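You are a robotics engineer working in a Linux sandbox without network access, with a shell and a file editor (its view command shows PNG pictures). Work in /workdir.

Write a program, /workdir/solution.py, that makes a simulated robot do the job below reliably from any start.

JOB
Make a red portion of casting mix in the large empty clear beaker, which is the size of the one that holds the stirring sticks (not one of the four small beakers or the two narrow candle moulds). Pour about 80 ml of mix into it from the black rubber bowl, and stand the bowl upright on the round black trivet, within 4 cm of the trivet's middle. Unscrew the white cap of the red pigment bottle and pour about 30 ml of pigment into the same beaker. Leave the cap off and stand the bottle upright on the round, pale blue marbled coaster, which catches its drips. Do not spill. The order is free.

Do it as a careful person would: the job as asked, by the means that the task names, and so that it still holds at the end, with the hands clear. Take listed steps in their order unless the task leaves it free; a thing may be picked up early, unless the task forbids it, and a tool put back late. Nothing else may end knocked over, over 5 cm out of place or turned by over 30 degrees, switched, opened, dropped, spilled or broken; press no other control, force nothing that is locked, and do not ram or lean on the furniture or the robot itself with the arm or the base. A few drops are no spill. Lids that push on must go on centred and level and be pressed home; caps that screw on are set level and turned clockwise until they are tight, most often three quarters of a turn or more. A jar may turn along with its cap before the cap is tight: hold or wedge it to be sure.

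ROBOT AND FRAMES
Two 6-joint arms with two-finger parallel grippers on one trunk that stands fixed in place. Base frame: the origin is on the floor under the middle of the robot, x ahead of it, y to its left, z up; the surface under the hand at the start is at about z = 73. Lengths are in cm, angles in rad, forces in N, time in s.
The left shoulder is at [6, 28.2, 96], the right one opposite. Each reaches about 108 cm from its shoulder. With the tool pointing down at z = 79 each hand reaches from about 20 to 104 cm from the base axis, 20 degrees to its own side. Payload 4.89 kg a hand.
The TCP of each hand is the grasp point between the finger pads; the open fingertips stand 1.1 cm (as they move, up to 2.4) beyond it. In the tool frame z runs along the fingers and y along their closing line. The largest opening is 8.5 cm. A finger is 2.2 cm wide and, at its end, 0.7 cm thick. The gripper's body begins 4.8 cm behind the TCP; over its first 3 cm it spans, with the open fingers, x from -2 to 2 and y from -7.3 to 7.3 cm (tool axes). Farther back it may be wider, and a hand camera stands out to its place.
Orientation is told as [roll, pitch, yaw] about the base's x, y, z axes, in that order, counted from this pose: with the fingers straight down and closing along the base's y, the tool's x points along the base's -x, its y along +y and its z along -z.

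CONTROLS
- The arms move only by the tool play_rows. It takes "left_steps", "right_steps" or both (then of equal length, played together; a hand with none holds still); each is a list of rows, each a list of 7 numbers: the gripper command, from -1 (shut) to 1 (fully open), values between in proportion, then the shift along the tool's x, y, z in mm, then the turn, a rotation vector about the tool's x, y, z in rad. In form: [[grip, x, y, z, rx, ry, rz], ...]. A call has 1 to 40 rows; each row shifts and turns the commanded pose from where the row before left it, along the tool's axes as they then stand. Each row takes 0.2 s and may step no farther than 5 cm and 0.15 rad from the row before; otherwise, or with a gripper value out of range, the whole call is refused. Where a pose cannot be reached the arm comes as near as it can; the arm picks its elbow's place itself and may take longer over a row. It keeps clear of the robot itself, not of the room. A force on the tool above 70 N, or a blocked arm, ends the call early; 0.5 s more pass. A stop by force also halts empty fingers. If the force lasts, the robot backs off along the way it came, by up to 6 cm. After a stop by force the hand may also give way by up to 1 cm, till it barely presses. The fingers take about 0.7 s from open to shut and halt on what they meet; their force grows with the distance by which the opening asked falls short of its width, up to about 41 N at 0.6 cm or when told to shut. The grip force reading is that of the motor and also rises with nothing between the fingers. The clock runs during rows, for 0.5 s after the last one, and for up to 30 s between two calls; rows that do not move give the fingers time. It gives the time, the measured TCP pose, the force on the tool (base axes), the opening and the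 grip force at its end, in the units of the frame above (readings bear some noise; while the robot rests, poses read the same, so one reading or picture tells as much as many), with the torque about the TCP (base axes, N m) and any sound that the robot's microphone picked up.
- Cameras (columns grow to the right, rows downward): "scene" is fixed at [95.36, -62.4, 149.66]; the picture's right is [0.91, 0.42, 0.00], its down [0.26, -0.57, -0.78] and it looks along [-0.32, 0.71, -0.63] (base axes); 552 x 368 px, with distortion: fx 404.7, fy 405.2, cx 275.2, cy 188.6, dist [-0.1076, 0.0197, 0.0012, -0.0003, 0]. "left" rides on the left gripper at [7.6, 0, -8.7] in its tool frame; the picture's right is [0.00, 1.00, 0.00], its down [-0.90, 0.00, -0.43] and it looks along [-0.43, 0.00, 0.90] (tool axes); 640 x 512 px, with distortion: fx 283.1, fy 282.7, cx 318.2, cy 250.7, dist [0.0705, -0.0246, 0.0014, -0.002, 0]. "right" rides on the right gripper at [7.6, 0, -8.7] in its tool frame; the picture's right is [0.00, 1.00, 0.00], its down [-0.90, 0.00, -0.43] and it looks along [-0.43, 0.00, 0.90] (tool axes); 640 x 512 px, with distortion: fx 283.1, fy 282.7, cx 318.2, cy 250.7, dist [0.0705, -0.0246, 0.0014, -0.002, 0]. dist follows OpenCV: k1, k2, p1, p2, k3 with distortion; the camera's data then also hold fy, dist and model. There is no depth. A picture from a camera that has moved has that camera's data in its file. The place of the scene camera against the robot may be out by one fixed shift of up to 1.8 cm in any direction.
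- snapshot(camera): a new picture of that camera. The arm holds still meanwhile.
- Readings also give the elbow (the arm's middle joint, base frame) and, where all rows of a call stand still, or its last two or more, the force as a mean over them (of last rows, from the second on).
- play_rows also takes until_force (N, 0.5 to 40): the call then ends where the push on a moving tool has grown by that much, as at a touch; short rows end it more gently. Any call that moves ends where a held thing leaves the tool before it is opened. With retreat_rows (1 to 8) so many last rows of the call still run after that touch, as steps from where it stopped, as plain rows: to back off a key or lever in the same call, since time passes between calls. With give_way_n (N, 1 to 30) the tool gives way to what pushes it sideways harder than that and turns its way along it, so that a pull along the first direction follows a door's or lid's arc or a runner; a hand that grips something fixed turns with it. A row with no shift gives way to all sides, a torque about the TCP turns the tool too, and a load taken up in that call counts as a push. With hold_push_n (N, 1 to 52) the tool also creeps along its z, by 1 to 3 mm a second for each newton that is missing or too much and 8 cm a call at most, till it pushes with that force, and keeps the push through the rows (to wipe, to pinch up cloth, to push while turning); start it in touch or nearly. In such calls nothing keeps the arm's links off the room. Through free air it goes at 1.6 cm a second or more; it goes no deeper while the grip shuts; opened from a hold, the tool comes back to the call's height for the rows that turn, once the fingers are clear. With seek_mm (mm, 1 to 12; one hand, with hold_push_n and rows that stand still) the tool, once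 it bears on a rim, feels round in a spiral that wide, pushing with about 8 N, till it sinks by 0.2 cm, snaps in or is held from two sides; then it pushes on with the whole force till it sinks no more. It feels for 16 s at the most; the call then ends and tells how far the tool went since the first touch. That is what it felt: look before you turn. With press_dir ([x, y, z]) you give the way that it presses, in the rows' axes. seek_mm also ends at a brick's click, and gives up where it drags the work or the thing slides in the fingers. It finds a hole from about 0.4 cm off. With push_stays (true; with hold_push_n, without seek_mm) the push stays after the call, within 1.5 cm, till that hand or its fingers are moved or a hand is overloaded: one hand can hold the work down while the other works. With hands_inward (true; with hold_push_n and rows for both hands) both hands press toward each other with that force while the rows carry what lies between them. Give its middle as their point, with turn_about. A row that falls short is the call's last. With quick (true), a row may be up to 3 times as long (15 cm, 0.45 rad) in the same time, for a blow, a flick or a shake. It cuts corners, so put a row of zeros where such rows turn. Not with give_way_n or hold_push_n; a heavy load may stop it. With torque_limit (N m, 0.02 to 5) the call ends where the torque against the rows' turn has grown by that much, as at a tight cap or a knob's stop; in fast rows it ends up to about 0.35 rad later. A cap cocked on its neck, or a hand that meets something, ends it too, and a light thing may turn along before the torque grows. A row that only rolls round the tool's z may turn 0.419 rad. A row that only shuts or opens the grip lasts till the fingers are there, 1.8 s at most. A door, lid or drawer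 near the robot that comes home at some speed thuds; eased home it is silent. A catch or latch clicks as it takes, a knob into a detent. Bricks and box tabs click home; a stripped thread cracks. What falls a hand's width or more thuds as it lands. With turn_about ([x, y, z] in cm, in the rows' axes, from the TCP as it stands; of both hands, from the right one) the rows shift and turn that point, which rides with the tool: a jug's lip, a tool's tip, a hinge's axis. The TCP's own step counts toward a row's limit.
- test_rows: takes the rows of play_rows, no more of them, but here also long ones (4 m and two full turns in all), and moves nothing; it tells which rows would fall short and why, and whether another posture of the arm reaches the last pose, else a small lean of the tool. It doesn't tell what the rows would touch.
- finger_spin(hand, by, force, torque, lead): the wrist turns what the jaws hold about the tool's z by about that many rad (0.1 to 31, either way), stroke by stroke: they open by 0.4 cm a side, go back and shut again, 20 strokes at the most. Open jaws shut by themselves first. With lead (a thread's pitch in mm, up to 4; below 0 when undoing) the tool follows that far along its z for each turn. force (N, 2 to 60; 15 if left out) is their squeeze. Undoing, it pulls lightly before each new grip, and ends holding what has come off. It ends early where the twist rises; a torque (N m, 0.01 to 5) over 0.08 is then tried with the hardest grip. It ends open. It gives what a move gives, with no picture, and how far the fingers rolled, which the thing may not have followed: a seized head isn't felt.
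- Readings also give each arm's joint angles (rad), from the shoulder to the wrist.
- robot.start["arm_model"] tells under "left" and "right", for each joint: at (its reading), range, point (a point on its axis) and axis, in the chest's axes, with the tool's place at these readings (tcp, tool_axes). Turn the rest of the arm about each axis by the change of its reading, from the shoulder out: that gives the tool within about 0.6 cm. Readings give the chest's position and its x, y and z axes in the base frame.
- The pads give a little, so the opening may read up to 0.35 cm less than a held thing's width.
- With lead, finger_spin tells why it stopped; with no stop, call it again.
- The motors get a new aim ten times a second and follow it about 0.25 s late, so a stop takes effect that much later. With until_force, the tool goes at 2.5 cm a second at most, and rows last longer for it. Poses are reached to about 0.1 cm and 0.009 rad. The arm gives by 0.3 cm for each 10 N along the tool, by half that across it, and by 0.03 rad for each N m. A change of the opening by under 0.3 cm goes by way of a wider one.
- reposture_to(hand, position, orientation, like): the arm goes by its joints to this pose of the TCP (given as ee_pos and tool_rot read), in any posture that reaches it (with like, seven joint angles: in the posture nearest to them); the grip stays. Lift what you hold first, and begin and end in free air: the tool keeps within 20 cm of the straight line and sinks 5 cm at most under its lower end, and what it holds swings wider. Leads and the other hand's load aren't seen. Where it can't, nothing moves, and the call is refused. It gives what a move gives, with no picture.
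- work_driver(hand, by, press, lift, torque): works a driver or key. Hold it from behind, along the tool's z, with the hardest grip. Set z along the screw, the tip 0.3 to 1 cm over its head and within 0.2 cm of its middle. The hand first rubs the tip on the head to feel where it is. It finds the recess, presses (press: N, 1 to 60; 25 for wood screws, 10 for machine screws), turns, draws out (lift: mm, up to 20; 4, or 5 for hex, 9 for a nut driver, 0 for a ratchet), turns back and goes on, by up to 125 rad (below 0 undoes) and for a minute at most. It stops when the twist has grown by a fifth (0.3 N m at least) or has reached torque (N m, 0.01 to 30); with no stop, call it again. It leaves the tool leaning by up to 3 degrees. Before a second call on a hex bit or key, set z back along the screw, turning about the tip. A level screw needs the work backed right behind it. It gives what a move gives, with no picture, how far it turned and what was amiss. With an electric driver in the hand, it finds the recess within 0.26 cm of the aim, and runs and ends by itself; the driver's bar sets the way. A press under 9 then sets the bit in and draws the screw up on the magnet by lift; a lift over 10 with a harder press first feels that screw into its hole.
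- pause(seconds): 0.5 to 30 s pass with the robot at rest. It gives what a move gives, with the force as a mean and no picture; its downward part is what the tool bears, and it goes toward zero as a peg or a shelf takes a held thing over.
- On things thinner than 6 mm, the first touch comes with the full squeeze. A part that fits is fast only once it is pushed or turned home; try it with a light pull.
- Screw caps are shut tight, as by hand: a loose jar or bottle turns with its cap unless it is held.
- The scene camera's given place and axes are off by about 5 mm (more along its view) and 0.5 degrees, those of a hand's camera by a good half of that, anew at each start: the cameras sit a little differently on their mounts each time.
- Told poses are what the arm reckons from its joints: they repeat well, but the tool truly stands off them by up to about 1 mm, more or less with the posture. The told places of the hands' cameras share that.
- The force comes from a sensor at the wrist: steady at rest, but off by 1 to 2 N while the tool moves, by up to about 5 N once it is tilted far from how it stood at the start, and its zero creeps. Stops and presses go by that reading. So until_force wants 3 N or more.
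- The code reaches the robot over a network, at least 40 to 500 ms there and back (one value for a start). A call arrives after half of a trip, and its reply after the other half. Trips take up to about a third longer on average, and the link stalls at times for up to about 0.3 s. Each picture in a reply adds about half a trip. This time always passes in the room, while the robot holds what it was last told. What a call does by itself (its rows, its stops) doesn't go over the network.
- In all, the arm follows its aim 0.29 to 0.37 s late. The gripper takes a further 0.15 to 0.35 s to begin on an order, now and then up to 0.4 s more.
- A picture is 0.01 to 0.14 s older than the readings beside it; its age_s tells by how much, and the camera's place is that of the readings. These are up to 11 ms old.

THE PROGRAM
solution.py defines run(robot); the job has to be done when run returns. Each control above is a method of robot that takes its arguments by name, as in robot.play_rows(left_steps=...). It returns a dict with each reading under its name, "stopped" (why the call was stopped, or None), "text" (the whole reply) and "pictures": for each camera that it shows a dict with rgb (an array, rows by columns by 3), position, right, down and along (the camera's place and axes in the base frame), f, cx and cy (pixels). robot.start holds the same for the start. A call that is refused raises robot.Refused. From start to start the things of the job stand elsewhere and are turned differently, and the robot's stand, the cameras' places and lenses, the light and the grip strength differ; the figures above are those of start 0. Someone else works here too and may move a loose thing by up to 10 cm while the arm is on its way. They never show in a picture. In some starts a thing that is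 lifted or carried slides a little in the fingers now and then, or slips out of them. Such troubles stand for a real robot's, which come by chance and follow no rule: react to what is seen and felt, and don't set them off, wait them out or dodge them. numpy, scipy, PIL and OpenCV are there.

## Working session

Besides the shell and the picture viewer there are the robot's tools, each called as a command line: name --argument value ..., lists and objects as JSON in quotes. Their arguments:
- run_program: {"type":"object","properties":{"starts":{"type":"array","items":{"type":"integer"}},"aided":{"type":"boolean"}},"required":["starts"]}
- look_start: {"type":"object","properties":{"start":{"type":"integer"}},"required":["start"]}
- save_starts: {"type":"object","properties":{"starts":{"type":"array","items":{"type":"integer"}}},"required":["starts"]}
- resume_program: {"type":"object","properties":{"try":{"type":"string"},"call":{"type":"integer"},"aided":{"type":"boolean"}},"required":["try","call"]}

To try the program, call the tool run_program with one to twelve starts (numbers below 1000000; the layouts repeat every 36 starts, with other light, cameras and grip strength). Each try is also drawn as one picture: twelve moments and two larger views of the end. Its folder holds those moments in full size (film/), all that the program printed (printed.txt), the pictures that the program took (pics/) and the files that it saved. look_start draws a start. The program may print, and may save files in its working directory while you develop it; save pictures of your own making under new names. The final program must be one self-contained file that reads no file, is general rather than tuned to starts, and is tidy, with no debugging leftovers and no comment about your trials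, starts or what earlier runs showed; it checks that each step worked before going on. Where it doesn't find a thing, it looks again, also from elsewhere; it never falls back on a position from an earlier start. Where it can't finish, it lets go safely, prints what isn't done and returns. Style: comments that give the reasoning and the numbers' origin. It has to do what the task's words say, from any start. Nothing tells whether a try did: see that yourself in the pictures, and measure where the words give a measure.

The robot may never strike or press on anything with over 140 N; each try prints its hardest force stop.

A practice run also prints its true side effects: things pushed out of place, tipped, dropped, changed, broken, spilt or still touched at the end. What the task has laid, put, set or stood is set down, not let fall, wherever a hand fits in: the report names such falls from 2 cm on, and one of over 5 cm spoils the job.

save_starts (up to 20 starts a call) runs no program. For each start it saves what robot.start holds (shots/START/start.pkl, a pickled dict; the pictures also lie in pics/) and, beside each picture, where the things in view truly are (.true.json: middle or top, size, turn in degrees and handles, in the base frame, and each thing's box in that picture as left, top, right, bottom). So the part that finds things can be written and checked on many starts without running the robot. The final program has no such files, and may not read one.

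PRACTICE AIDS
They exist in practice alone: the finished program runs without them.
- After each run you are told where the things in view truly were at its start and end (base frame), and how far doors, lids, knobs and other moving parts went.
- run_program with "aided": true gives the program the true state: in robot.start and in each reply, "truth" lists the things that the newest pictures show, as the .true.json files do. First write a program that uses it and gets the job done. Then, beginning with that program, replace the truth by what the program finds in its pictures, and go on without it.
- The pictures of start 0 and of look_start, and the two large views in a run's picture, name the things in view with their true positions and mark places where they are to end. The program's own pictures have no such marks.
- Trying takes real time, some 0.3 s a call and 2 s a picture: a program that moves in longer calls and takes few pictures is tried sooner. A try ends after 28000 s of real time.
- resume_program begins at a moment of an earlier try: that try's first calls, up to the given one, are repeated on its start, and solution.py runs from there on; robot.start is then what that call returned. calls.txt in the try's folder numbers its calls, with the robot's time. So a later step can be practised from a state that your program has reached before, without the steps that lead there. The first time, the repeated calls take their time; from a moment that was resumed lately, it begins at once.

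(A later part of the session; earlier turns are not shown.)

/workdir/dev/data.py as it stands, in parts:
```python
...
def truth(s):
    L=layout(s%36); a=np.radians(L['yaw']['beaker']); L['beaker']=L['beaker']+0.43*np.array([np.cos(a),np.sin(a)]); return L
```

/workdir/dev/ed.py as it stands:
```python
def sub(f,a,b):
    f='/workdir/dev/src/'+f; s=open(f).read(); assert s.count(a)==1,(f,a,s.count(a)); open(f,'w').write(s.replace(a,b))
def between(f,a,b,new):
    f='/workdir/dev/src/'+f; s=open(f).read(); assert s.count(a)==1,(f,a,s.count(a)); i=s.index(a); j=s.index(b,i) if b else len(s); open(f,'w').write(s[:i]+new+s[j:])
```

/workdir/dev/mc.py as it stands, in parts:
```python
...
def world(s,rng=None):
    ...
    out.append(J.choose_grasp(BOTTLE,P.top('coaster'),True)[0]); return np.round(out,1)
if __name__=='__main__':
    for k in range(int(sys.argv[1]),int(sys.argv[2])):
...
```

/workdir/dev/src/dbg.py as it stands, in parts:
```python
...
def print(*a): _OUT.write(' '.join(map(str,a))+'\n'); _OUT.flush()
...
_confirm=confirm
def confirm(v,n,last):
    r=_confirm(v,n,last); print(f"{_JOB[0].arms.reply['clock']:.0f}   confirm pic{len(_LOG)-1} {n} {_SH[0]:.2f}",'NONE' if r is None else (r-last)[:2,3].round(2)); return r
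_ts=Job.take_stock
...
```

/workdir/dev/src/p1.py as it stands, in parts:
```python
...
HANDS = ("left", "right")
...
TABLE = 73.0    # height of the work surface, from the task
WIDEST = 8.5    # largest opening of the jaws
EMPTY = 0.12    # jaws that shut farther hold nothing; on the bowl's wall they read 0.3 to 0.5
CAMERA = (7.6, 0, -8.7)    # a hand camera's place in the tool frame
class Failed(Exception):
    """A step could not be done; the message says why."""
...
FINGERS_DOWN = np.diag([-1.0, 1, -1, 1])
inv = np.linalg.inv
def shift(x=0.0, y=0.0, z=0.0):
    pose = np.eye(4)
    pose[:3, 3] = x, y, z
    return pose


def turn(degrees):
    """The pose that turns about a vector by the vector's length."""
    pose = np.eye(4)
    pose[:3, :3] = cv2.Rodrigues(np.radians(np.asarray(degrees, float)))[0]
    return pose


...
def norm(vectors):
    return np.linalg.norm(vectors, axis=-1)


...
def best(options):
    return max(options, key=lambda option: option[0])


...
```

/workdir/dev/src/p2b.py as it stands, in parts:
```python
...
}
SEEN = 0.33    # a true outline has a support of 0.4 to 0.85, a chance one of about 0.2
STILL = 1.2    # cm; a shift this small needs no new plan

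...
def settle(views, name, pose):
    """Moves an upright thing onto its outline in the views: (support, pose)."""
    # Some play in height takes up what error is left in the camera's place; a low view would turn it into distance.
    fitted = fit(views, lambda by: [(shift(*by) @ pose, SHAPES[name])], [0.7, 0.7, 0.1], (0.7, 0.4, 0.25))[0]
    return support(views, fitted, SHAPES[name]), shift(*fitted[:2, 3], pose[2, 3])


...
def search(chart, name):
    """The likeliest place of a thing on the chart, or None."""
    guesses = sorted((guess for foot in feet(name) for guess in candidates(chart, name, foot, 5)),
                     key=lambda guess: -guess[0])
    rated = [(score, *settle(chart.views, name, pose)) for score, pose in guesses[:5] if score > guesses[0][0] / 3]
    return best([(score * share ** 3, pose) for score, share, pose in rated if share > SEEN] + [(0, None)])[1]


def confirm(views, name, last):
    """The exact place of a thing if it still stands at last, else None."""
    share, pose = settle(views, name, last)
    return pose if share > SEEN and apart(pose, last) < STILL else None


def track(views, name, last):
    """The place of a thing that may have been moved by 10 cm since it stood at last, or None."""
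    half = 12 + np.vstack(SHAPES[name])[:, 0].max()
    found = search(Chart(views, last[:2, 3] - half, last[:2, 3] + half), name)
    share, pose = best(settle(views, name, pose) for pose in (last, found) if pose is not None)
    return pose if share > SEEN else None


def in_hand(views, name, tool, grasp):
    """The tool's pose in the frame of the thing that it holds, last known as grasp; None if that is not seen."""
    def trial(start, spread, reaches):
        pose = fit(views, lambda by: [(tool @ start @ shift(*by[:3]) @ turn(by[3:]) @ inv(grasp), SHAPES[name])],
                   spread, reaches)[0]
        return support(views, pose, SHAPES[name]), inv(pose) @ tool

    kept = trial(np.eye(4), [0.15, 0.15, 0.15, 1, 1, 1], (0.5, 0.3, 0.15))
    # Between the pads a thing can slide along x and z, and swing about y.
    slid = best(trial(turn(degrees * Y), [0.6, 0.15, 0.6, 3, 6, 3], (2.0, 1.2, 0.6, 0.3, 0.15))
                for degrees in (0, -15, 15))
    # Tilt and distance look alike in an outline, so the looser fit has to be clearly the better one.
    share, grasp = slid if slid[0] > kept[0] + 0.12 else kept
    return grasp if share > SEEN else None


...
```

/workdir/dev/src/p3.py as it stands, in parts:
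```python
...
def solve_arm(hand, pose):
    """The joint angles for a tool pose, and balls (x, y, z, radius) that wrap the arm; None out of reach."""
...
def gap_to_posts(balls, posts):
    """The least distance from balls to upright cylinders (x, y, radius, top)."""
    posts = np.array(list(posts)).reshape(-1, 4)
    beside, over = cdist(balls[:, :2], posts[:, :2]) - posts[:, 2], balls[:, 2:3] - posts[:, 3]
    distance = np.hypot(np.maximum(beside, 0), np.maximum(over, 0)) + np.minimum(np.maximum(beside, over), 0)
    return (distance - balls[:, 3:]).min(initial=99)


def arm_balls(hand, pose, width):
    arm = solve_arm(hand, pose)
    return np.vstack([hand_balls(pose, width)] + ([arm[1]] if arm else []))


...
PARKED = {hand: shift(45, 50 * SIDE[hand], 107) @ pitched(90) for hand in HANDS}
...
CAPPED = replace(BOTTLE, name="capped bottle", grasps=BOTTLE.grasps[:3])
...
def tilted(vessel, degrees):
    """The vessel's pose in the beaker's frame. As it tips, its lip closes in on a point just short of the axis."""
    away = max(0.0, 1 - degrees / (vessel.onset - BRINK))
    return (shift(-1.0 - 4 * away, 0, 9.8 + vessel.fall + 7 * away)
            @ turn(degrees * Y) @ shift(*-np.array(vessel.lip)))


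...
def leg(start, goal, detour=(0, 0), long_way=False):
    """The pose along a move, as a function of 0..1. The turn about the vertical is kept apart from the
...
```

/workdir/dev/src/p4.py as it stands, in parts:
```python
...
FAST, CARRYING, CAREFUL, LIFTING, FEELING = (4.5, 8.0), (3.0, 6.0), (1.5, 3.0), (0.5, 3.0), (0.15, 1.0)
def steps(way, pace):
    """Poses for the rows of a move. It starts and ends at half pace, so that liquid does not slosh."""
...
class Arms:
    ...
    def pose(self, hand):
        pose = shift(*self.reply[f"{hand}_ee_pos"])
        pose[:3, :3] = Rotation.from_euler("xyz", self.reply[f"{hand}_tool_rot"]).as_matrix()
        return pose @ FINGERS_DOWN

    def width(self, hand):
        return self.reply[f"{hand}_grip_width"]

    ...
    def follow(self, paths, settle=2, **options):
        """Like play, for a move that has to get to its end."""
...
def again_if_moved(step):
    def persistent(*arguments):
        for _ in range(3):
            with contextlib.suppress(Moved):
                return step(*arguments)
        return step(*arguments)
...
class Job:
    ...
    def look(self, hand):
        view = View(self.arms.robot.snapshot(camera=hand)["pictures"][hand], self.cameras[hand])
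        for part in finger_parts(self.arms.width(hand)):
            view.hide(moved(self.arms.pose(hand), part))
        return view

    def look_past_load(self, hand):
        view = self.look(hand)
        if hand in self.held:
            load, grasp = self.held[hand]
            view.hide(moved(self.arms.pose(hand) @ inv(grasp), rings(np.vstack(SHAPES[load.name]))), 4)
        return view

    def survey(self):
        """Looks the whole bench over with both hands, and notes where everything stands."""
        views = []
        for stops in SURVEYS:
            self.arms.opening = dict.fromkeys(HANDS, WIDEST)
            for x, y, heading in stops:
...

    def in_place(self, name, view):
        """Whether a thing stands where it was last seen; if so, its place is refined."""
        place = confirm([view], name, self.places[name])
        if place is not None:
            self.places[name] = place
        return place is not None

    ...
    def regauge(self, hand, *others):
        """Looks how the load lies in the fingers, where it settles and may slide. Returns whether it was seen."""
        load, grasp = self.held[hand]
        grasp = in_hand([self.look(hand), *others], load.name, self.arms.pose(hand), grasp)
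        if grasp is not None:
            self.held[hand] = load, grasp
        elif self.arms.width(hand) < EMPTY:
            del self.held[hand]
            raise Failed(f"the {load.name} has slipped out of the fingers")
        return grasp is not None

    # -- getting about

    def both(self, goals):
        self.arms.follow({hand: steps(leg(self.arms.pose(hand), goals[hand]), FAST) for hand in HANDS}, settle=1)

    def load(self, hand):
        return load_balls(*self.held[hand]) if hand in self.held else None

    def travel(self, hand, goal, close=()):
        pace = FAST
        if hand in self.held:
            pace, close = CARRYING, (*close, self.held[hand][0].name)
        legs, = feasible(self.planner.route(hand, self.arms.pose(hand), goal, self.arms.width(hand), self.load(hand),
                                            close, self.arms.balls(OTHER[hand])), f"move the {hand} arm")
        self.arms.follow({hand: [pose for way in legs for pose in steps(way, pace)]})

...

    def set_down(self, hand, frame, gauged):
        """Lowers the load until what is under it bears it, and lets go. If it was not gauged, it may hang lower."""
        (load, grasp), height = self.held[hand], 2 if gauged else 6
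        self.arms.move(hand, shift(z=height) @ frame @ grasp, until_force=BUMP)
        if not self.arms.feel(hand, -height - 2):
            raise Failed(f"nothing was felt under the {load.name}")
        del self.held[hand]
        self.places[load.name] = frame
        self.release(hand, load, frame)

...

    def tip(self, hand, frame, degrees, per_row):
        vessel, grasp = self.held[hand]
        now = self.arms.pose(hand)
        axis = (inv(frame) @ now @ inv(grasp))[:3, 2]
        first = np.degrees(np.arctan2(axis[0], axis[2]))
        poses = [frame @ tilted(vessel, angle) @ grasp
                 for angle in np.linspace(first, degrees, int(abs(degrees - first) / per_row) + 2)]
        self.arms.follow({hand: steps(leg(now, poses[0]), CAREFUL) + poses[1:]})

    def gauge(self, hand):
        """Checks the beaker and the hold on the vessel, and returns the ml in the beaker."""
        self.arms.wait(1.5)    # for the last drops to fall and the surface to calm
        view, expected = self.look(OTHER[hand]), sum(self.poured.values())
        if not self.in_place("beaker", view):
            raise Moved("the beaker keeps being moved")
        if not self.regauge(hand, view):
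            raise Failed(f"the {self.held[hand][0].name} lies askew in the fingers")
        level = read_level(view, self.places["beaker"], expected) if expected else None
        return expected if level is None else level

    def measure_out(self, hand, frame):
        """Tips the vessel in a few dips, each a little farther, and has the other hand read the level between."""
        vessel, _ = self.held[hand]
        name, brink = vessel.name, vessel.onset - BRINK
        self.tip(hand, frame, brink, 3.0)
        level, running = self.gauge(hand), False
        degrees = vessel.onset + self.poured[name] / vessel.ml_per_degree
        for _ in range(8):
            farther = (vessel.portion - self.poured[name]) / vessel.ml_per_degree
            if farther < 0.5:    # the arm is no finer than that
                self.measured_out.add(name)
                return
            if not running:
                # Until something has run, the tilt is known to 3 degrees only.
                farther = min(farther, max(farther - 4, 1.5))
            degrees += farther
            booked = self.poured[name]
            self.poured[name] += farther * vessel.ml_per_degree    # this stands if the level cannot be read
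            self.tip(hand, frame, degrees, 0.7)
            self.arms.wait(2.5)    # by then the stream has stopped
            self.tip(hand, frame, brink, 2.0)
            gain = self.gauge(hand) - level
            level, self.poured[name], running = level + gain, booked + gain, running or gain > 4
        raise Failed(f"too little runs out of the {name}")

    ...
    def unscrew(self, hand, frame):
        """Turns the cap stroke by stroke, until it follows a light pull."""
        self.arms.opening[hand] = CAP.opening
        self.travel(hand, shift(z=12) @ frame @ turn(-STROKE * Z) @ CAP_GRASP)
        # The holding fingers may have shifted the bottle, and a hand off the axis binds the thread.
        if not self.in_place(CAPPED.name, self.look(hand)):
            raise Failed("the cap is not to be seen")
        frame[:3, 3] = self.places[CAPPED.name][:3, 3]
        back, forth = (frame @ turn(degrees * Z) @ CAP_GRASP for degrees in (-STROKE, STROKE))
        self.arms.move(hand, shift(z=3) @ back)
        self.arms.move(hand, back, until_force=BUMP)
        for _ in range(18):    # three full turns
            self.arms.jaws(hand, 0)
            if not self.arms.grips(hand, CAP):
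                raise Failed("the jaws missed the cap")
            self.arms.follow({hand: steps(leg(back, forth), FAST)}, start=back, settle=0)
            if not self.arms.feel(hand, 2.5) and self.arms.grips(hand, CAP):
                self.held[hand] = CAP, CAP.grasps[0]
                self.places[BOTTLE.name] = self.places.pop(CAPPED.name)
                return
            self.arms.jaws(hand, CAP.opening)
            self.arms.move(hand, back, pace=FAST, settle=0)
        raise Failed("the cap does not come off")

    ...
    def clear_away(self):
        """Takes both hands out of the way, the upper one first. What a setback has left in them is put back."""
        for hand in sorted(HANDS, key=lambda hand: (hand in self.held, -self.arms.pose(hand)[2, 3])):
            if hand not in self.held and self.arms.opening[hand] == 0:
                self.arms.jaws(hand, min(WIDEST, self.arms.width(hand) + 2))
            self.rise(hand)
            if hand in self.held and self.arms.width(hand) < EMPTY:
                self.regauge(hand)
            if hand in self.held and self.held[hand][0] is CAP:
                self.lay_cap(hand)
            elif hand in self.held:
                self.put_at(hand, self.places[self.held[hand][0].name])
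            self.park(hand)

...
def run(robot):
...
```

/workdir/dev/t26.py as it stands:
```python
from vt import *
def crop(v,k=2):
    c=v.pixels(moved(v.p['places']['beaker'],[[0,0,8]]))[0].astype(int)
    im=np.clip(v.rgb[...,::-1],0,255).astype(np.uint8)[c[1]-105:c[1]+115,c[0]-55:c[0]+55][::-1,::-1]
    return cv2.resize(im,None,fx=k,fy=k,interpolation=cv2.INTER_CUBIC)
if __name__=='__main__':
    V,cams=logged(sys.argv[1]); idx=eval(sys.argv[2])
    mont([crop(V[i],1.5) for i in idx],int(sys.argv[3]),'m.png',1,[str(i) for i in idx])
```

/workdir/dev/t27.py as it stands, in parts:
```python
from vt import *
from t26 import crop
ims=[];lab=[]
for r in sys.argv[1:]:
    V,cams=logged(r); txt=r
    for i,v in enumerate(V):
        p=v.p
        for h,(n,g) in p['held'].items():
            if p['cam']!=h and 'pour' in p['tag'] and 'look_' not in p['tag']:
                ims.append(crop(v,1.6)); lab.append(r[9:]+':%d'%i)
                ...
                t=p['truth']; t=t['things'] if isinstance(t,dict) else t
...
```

```bash
cd /workdir/dev; python3 rep.py 013 30 | sed 's/confirm //g'
```

```text
== 013_start73 END 634.7 {bowl: 78.8, bottle: 30.8}  47.9:43 52.0:78 (77) 79.2:102 80.3:108 stops 8
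    FAKE bowl [-8.5 -4.2] | 37 pic10 bowl 0.28 NONE | Setback: FAKE slip or stop | Setback: the bowl has slipped out of the fingers | FAKE beaker [5.3 2.8] | FAKE trivet [8.6 4. ] | 126 pic31 beaker 0.22 NONE | 196 pic44 trivet 0.20 NONE | FAKE capped bottle [ 7.4 -5.9] | 254 pic61 capped bottle 0.20 NONE | tight move the right arm -10.0 | FAKE bottle [-5.4 2.6] | 398 pic77 bottle 0.36 [-0.01 0.01] | 400 pic78 bottle 0.26 NONE | Setback: FAKE slip or stop | put_at | FAKE beaker [8.9 3.4] | FAKE coaster [-1.6 5.8] | 505 pic99 beaker 0.24 NONE | 583 pic112 coaster 0.28 NONE
== 013_start80 END 834.8 {bowl: 82.6, bottle: 29.4}  47.9:56 50.5:82 (76) 79.2:84 83.8:105 stops 9
    FAKE bowl [-6. -0.5] | 47 pic10 bowl 0.29 NONE | Setback: FAKE slip or stop | Setback: the bowl has slipped out of the fingers | FAKE beaker [-6.8 6.6] | FAKE trivet [-9. 3.1] | 158 pic31 beaker 0.12 NONE | 246 pic44 trivet 0.24 NONE | Setback: the trivet is not where it stood | put_at | FAKE capped bottle [-6. -0.5] | FAKE bottle [2.5 0.1] | 562 pic88 bottle 0.26 NONE | Setback: FAKE slip or stop | put_at | FAKE beaker [-9.5 0.5] | FAKE coaster [-2.1 5.6] | 677 pic109 beaker 0.19 NONE | 766 pic122 coaster 0.31 NONE
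== 013_start89 END 845.1 {bowl: 82.6, bottle: 36.2}  47.9:50 51.2:82 (78) 79.2:83 84.6:89 88.6:115 stops 11
    FAKE bowl [9.2 2.3] | 42 pic10 bowl 0.22 NONE | Setback: FAKE slip or stop | 76 regauge pic17 1v 0.16 0.42 [ 0.46 -0.06 -1.16] [ 4.3 -15.4 -1.9] 0.0 SLID | put_at | 81 regauge pic18 1v 0.19 0.62 [ 0.24 -0.01 1.15] [ 0.3 -22.2 -0.1] 0.0 SLID | Setback: a move was stopped: stopped in row 8 (right hand): the force on the tool changed by as much as was asked; the commanded pose now lies on the row's line, as far along as the tool got | Setback: the bowl has slipped out of the fingers | FAKE beaker [2.6 5.4] | FAKE trivet [ 1.2 -9.4] | 151 pic33 beaker 0.16 NONE | 175 regauge pic39 1v 0.17 0.74 [-0.3 -0.26 -0.43] [-3.2 7.3 1.3] 0.48 SLID | 229 pic46 trivet 0.34 [-0.08 -0.15] | 232 pic47 trivet 0.30 NONE | 249 regauge pic53 1v 0.20 0.75 [-0.38 0.15 -0.39] [ 0.3 9. -0.4] 0.33 SLID | FAKE capped bottle [2.5 9.2] | 301 pic64 capped bottle 0.25 NONE | put_at | FAKE bottle [-7.1 6.3] | 497 pic85 bottle 0.35 [ 0.06 -0.16] | 500 pic86 bottle 0.21 NONE | Setback: FAKE slip or stop | put_at | FAKE beaker [ 0.8 -9.5] | FAKE coaster [ 6.6 -6.8] | 615 pic107 beaker 0.31 NONE | 716 pic122 coaster 0.15 NONE | Setback: the coaster is not where it stood | put_at | 734 regauge pic126 1v 0.46 0.51 [ 0.36 0.06 -0.34] [-0.1 -1.1 -0.1] 6.51 SLID
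== 013_start92 END 731.5 {bowl: 83.9, bottle: 32.1}  47.9:54 50.8:83 (77) 79.2:93 82.1:109 stops 9
    FAKE bowl [5.2 2.9] | 40 pic10 bowl 0.20 NONE | 63 regauge pic16 1v 0.33 0.65 [ 0.47 0.15 -0.03] [ 0.1 -1.4 1.2] 0.65 SLID | Setback: FAKE slip or stop | 75 regauge pic17 1v 0.21 0.39 [-0.25 0.13 1.07] [-1.3 -9.3 -2.4] 0.0 SLID | put_at | Setback: the bowl has slipped out of the fingers | FAKE beaker [-1.8 -9.3] | FAKE trivet [ 2.9 -5.3] | 141 pic32 beaker 0.11 NONE | 217 pic45 trivet 0.14 NONE | tight reach the trivet -10.0 | Setback: there is no room to reach the trivet | put_at | 232 regauge pic49 1v 0.16 0.68 [-0.38 -0.08 -0.79] [-1.5 13.5 0.5] 0.29 SLID | FAKE capped bottle [5.2 2.9] | FAKE bottle [-5.5 7.8] | tight handle the bottle 0.7 | tight take the bottle 1.06 | 491 pic89 bottle 0.13 NONE | Setback: FAKE slip or stop | put_at | FAKE beaker [-1.6 -1.9] | FAKE coaster [2.5 0.3] | 597 pic110 beaker 0.25 NONE | 676 pic123 coaster 0.20 NONE
== 013_start98 END 862.6 {bowl: 0.0, bottle: 0.0}  stops 10
    FAKE bowl [-9.1 -2.7] | 41 pic10 bowl 0.19 NONE | Setback: FAKE slip or stop | Setback: the bowl has slipped out of the fingers | FAKE beaker [ 5.2 -3.1] | FAKE trivet [-2.5 -9.2] | 134 pic31 beaker 0.28 NONE | tight move the left arm -10.0 | Setback: there is no room to move the left arm | put_at | tight move the left arm -10.0 | Setback: there is no room to move the left arm | put_at | tight move the left arm -10.0 | Setback: there is no room to move the left arm | put_at | tight move the left arm -10.0 | Setback: there is no room to move the left arm | put_at | tight move the left arm -10.0 | Setback: there is no room to move the left arm | put_at | tight move the left arm -10.0 | Setback: there is no room to move the left arm | put_at | tight move the left arm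 -10.0 | Setback: there is no room to move the left arm | put_at | tight move the left arm -10.0 | Setback: there is no room to move the left arm
== 013_start105 END 787.4 {bowl: 80.1, bottle: 30.3}  47.9:40 52.4:80 (81) 79.2:89 83.8:111 stops 10
    FAKE bowl [-1.4 -2.1] | 42 pic10 bowl 0.29 NONE | Setback: FAKE slip or stop | 77 regauge pic17 1v 0.17 0.38 [ 0.23 -0.37 -0.65] [ -3.6 -14.4 1.2] 0.0 SLID | put_at | 80 regauge pic18 1v 0.24 0.43 [-0.17 -0.2 0.87] [ -0.7 -22.4 -0.1] 0.0 SLID | Setback: a move was stopped: stopped in row 10 (left hand): the force on the tool changed by as much as was asked; the commanded pose now lies on the row's line, as far along as the tool got | Setback: the bowl has slipped out of the fingers | FAKE beaker [2.1 9.3] | FAKE trivet [-0.8 2.4] | 152 pic33 beaker 0.21 NONE | 233 pic46 trivet 0.16 NONE | FAKE capped bottle [-6.2 7.2] | 300 pic63 capped bottle 0.15 NONE | FAKE bottle [ 3.6 -4.8] | 464 pic80 bottle 0.39 [0.16 0.13] | 467 pic81 bottle 0.24 NONE | Setback: FAKE slip or stop | put_at | FAKE beaker [5.5 2.4] | FAKE coaster [6.9 6.5] | 577 pic102 beaker 0.14 NONE | 660 pic115 coaster 0.16 NONE | Setback: the coaster is not where it stood | put_at
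```

```bash
cd /workdir/dev; sed -i 's/^mont(ims.*//' t27.py; python3 t27.py 013_start89 013_start73 | tr '|' '\n' | grep -E "start|bott [67]" | tr '\n' '|'; echo; grep -A14 "dip 79" ../runs/013_start89/log.txt | grep -E "regauge|dip" | tr -s ' '; grep "> pick" ../runs/01[123]*/log.txt | grep -E "t bottle" | sed 's/.*start//; s/.log.txt.*> pick//; s/P\[[^]]*\]//' | uniq | tr '\n' ';'; python3 t28.py 013_start89 013_start73
```

```text
013_start89 | 115 bott 68.4/66 [-0.1  0.2  0.1] | 117 bott 68.7/66 [-0.   0.2  0.1] | 119 bott 67.3/62 [-0.   0.2  0.1] | 121 bott 68.1/64 [-0.   0.3  0. ] |013_start73 | 107 bott 68.0/69 [ 0.2 -0.2 -0.1] | 109 bott 68.9/71 [ 0.2 -0.2 -0. ] | 111 bott 68.9/70 [ 0.1 -0.2 -0. ]|
 dip 79.2 
663 regauge pic117 2v 0.54 0.58 [-0.03 -0.01 0.01] [-0.3 0.3 0.4] 6.51 
 dip 84.6 
679 regauge pic119 2v 0.56 0.63 [ 0.02 0.01 -0.18] [-0.4 1.7 0.6] 6.51 
 dip 88.6 
697 regauge pic121 2v 0.53 0.57 [ 0. -0.04 -0.02] [-0.1 0.9 0.2] 6.51 
38 ( left bottle [-37.7, 140.8, 11.9]);40 ( left bottle [0.0, 125.0, 0.0]);41 ( left bottle [-37.7, 140.8, 11.9]);43 ( left bottle [0.0, 125.0, 0.0]);49 ( left bottle [0.0, 125.0, 0.0]);51 ( right bottle [53.9, 115.5, -28.0]);54 ( left bottle [0.0, 125.0, 0.0]);57 ( left bottle [0.0, 125.0, 0.0]);65 ( left bottle [-32.6, 121.6, 17.0]);66 ( left bottle [0.0, 135.0, 0.0]);105 ( left bottle [0.0, 145.0, 0.0]);105 ( left bottle [0.0, 125.0, 0.0]);105 ( left bottle [0.0, 145.0, 0.0]);73 ( left bottle [-37.7, 140.8, 11.9]);73 ( left bottle [0.0, 145.0, 0.0]);80 ( left bottle [0.0, 125.0, 0.0]);89 ( right bottle [35.2, 131.2, -14.6]);89 ( right bottle [0.0, 125.0, 0.0]);89 ( left bottle [0.0, 145.0, 0.0]);92 ( left bottle [-58.0, 124.5, 24.0]);013_start89 | 44 [-0.12  0.24  0.18] 83 | 114 [ 0.05 -0.08  0.14] 79 | 116 [ 0.03 -0.05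  0.14] 83 | 118 [ 0.04 -0.05  0.15] 90 | 120 [ 0.03 -0.05  0.15] 115
013_start73 | 42 [ 0.25  0.03 -0.03] 79 | 106 [ 0.01 -0.21 -0.02] 78 | 108 [ 0.04 -0.3  -0.02] 102 | 110 [ 0.03 -0.29 -0.02] 108
```

View /workdir/dev/m.png

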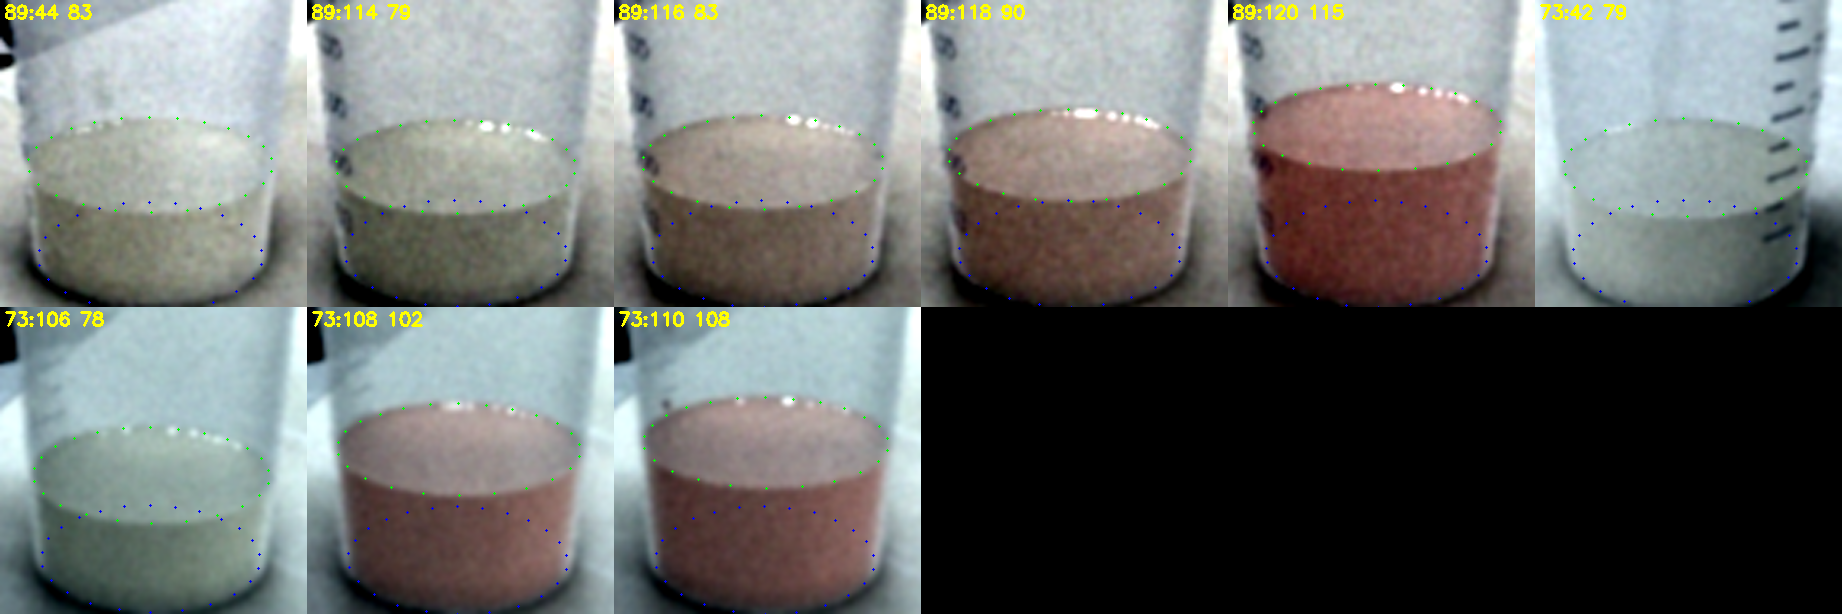

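```bash
cd /workdir/dev; python3 - <<'E'
from ed import *
sub('p2b.py','''SEEN = 0.33    # a true outline has a support of 0.4 to 0.85, a chance one of about 0.2
''','''# A true outline has a support of 0.4 to 0.9; a chance one has about 0.2, and seldom up to 0.4.
LIKELY, SURE = 0.33, 0.44
''')
sub('p2b.py','''    return best([(score * share ** 3, pose) for score, share, pose in rated if share > SEEN] + [(0, None)])[1]
''','''    # The empty beaker, the faintest thing, rates 0.01 or more; the other beakers and the moulds rate 0.003 at most.
    return best([(score * share ** 3, pose) for score, share, pose in rated if share > LIKELY] + [(0.004, None)])[1]
''')
sub('p2b.py','def confirm(views, name, last):','def confirm(view, name, last, least):')
sub('p2b.py','''settle(views, name, last)
    return pose if share > SEEN and''','''settle([view], name, last)
    return pose if share > least and''')
sub('p2b.py','return pose if share > SEEN else None','return pose if share > LIKELY else None')
sub('p2b.py','''    share, grasp = slid if slid[0] > kept[0] + 0.12 else kept
    return grasp if share > SEEN else None''','''    share, grasp = slid if slid[0] > max(kept[0] + 0.12, SURE) else kept
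    return grasp if share > LIKELY else None''')
sub('p4.py','def in_place(self, name, view):','def in_place(self, name, view, least=SURE):')
sub('p4.py','confirm([view], name, self.places[name])','confirm(view, name, self.places[name], least)')
sub('p4.py','self.in_place("beaker", view)','self.in_place("beaker", view, LIKELY)')
sub('p4.py','self.in_place(CAPPED.name, self.look(hand))','self.in_place(CAPPED.name, self.look(hand), LIKELY)')
between('p4.py','        load, grasp = self.held[hand]\n        grasp = in_hand','    # -- getting about','''        load, grasp = self.held[hand]
        if self.arms.width(hand) < EMPTY:
            raise Failed(f"the {load.name} has slipped out of the fingers")
        grasp = in_hand([self.look(hand), *others], load.name, self.arms.pose(hand), grasp)
        if grasp is not None:
            self.held[hand] = load, grasp
        return grasp is not None

''')
sub('p4.py','''            if hand in self.held and self.arms.width(hand) < EMPTY:
                self.regauge(hand)
''','')
sub('p4.py','''            if hand not in self.held and self.arms.opening[hand] == 0:
''','''            if self.arms.width(hand) < EMPTY:
                self.held.pop(hand, None)
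            if hand not in self.held and self.arms.opening[hand] == 0:
''')
sub('p1.py','EMPTY = 0.12 ','EMPTY = 0.1  ')
between('p4.py','    def tip(self','    def gauge(','''    def tilt(self, hand, frame):
        axis = (inv(frame) @ self.arms.pose(hand) @ inv(self.held[hand][1]))[:3, 2]
        return np.degrees(np.arctan2(axis[0], axis[2]))

    def tip(self, hand, frame, degrees, per_row):
        (vessel, grasp), first = self.held[hand], self.tilt(hand, frame)
        poses = [frame @ tilted(vessel, angle) @ grasp
                 for angle in np.linspace(first, degrees, int(abs(degrees - first) / per_row) + 2)]
        self.arms.follow({hand: steps(leg(self.arms.pose(hand), poses[0]), CAREFUL) + poses[1:]})

''')
sub('p4.py','''            gain = self.gauge(hand) - level
''','''            believed = self.tilt(hand, frame)
            gain = self.gauge(hand) - level
            # If it has swung back in the fingers, the level may fall short for that; once made up for is enough.
            degrees -= max(0, believed - self.tilt(hand, frame))
''')
sub('dbg.py','def confirm(v,n,last):\n    r=_confirm(v,n,last)','def confirm(v,n,last,least):\n    r=_confirm(v,n,last,least)')
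E
./build.sh; cat > ks.py <<'E'
import time,sys,traceback
exec(open('/workdir/dev/mc.py').read().split("if __name__=='__main__'")[0])
JARS=[(11.3,-43.4,4,9.5),(20.8,-46.9,4,9.5),(10.3,-52.4,4,9.5),(19.8,-55.9,4,9.5),(30.8,-51.4,4,9.5)]
class Rob:
    class Refused(Exception): pass
    def __init__(s): s.T={h:PARKED[h].copy() for h in HANDS}; s.w=dict.fromkeys(HANDS,8.5); s.t=0; s.start=s.rep(); s.jar=99; s.unreach=0; s.jump=0; s.arms=99
    def rep(s,st=None):
        r={'stopped':st,'clock':s.t}
        for h in HANDS: r[h+'_ee_pos']=s.T[h][:3,3].copy(); r[h+'_tool_rot']=Rotation.from_matrix((s.T[h]@FINGERS_DOWN)[:3,:3]).as_euler('xyz'); r[h+'_grip_width']=s.w[h]
        return r
    def pause(s,seconds): s.t+=seconds; return s.rep()
    def play_rows(s,until_force=None,**k):
        who=[x.name for x in traceback.extract_stack()]; st=None
        for key,rows in k.items():
            h=key[:-6]; last=None; assert 0<len(rows)<=40
            if until_force==4 and 'set_down' in who: rows=rows[:len(rows)//2]; st='force'
            for r in rows:
                assert norm(r[1:4])<=50 and norm(r[4:])<=.15,(r,who)
                s.T[h]=s.T[h]@shift(*np.array(r[1:4])/10)@turn(np.degrees(r[4:])); a=solve_arm(h,s.T[h])
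                if a is None: s.unreach+=1; s.where=who[-5:-2]
                else:
                    if last is not None: s.jump=max(s.jump,abs(a[0]-last).max())
                    last=a[0]; s.jar=min(s.jar,gap_to_posts(arm_balls(h,s.T[h],s.w[h]),s.jars))
            o=(rows[-1][0]+1)/2*8.5
            if o>0.01: s.w[h]=o
            elif who[-3]=='jaws': s.w[h]={3.5:.5,5.6:4.1,8.5:6.7}[round(s.w[h],1)]
        s.t+=.2*len(rows)+.7; return s.rep(st)
def sim(k):
    W,what=world(k%36,np.random.default_rng(k) if k>=36 else None); rob=Rob(); T=truth(k%36); notes=[]
    rob.jars=[(*(T['bowl']+T['sgn']*np.array(c[:2])),c[2],TABLE+c[3]) for c in JARS]
    def stock(self,chart):
        if not self.places: self.places.update(W.places); self.planner.clutter=W.planner.clutter
        return []
    Job.take_stock=stock; Job.look=Job.look_past_load=lambda *a: None; Job.in_place=Job.regauge=lambda *a: True
    g=globals(); g['read_level']=lambda *a: None; g['Chart']=lambda *a: None
    def pr(s):
        if s.startswith('Setback'): notes.append('/'.join(x.name for x in traceback.extract_tb(sys.exc_info()[2]) if x.name not in('run','persistent','feasible')))
        elif s!='Done.': notes.append('NOT')
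    g['print']=pr; run(rob); del g['print']
    if notes or rob.jar<1 or rob.unreach or rob.jump>.5: print(k,k%36,what,list(dict.fromkeys(notes)),'jar %.1f'%rob.jar if rob.jar<1 else '','unreach %d %s'%(rob.unreach,rob.where) if rob.unreach else '','jump %.2f'%rob.jump if rob.jump>.5 else '',flush=True)
if __name__=='__main__':
    for k in eval(sys.argv[1]): sim(k)
E
export OMP_NUM_THREADS=1 OPENBLAS_NUM_THREADS=1; (timeout 560 python3 ks.py "range(0,72)" > mc1.txt 2>&1 &  timeout 560 python3 ks.py "range(72,144)" > mc2.txt 2>&1; wait); cat mc1.txt mc2.txt | cut -c1-170 | head -40
```

```text
0 0  ['serve/pour/approach/look_from/travel', 'NOT']   
2 2  []  unreach 2 ['look_from', 'travel', 'follow'] 
16 16  ['serve/pour/approach/look_from/travel', 'NOT']   
17 17  ['serve/pick/seize/approach/look_from/travel', 'NOT']   
22 22  ['serve/pour/approach/look_from/travel', 'NOT']   
23 23  ['serve/pour/approach/look_from/travel', 'NOT']   
24 24  ['serve/pour/approach/look_from/travel', 'NOT']   
26 26  ['serve/pour/approach/look_from/travel', 'NOT']   
32 32  ['serve/pour/approach/look_from/travel', 'NOT']   
38 2 beaker [28. 11.] ['uncap/seize/approach/look_from/travel', 'NOT']   
50 14 capped bottle [64. 17.] ['serve/pick/seize/approach/look_from/travel', 'NOT']   
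52 16 coaster [109.  -5.] ['serve', 'NOT']   
56 20 beaker [103.  -6.] ['serve', 'NOT']   
57 21 beaker [48.  1.] ['serve/pour/approach/look_from/travel', 'NOT']   
59 23 capped bottle [81.  8.] ['serve/pour/approach/look_from/travel', 'NOT']   
62 26 trivet [ 52. -50.] ['serve/pour/approach/look_from/travel', 'NOT']   
68 32 trivet [ 46. -29.] ['serve/pour/approach/look_from/travel', 'NOT']   
72 0 coaster [100.  17.] ['serve/pour/approach/look_from/travel', 'NOT']   
88 16 trivet [ 60. -27.] ['serve/pour/approach/look_from/travel', 'NOT']   
89 17 coaster [ 38. -19.] ['serve/pick/seize/approach/look_from/travel', 'NOT']   
94 22 beaker [ 50. -14.] ['serve/pour/approach/look_from/travel', 'NOT']   
96 24 coaster [104.  -4.] ['serve/pour/approach/look_from/travel', 'NOT']   
97 25 beaker [44. -2.] ['serve/pour/approach/look_from/travel', 'NOT']   
104 32 capped bottle [66. 15.] ['serve/pour/approach/look_from/travel', 'NOT']   
108 0 beaker [45.  5.] ['serve/pour/approach/look_from/travel', 'NOT']   
112 4 beaker [49. -5.] ['serve/pour/approach/look_from/travel', 'NOT']   
124 16 coaster [110. -16.] ['serve', 'NOT']   
125 17 trivet [76. 17.] ['serve/pick/seize/approach/look_from/travel', 'NOT']   
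130 22 capped bottle [54. -4.] ['serve/pour/approach/look_from/travel', 'NOT']   
131 23 trivet [ 58. -29.] ['serve/pour/approach/look_from/travel', 'NOT']   
132 24 coaster [108.  -2.] ['serve/pour/approach/look_from/travel', 'NOT']   
134 26 capped bottle [89. 18.] ['serve/pour/approach/look_from/travel', 'NOT']   
140 32 capped bottle [62. 13.] ['serve/pour/approach/look_from/travel', 'NOT']   
```

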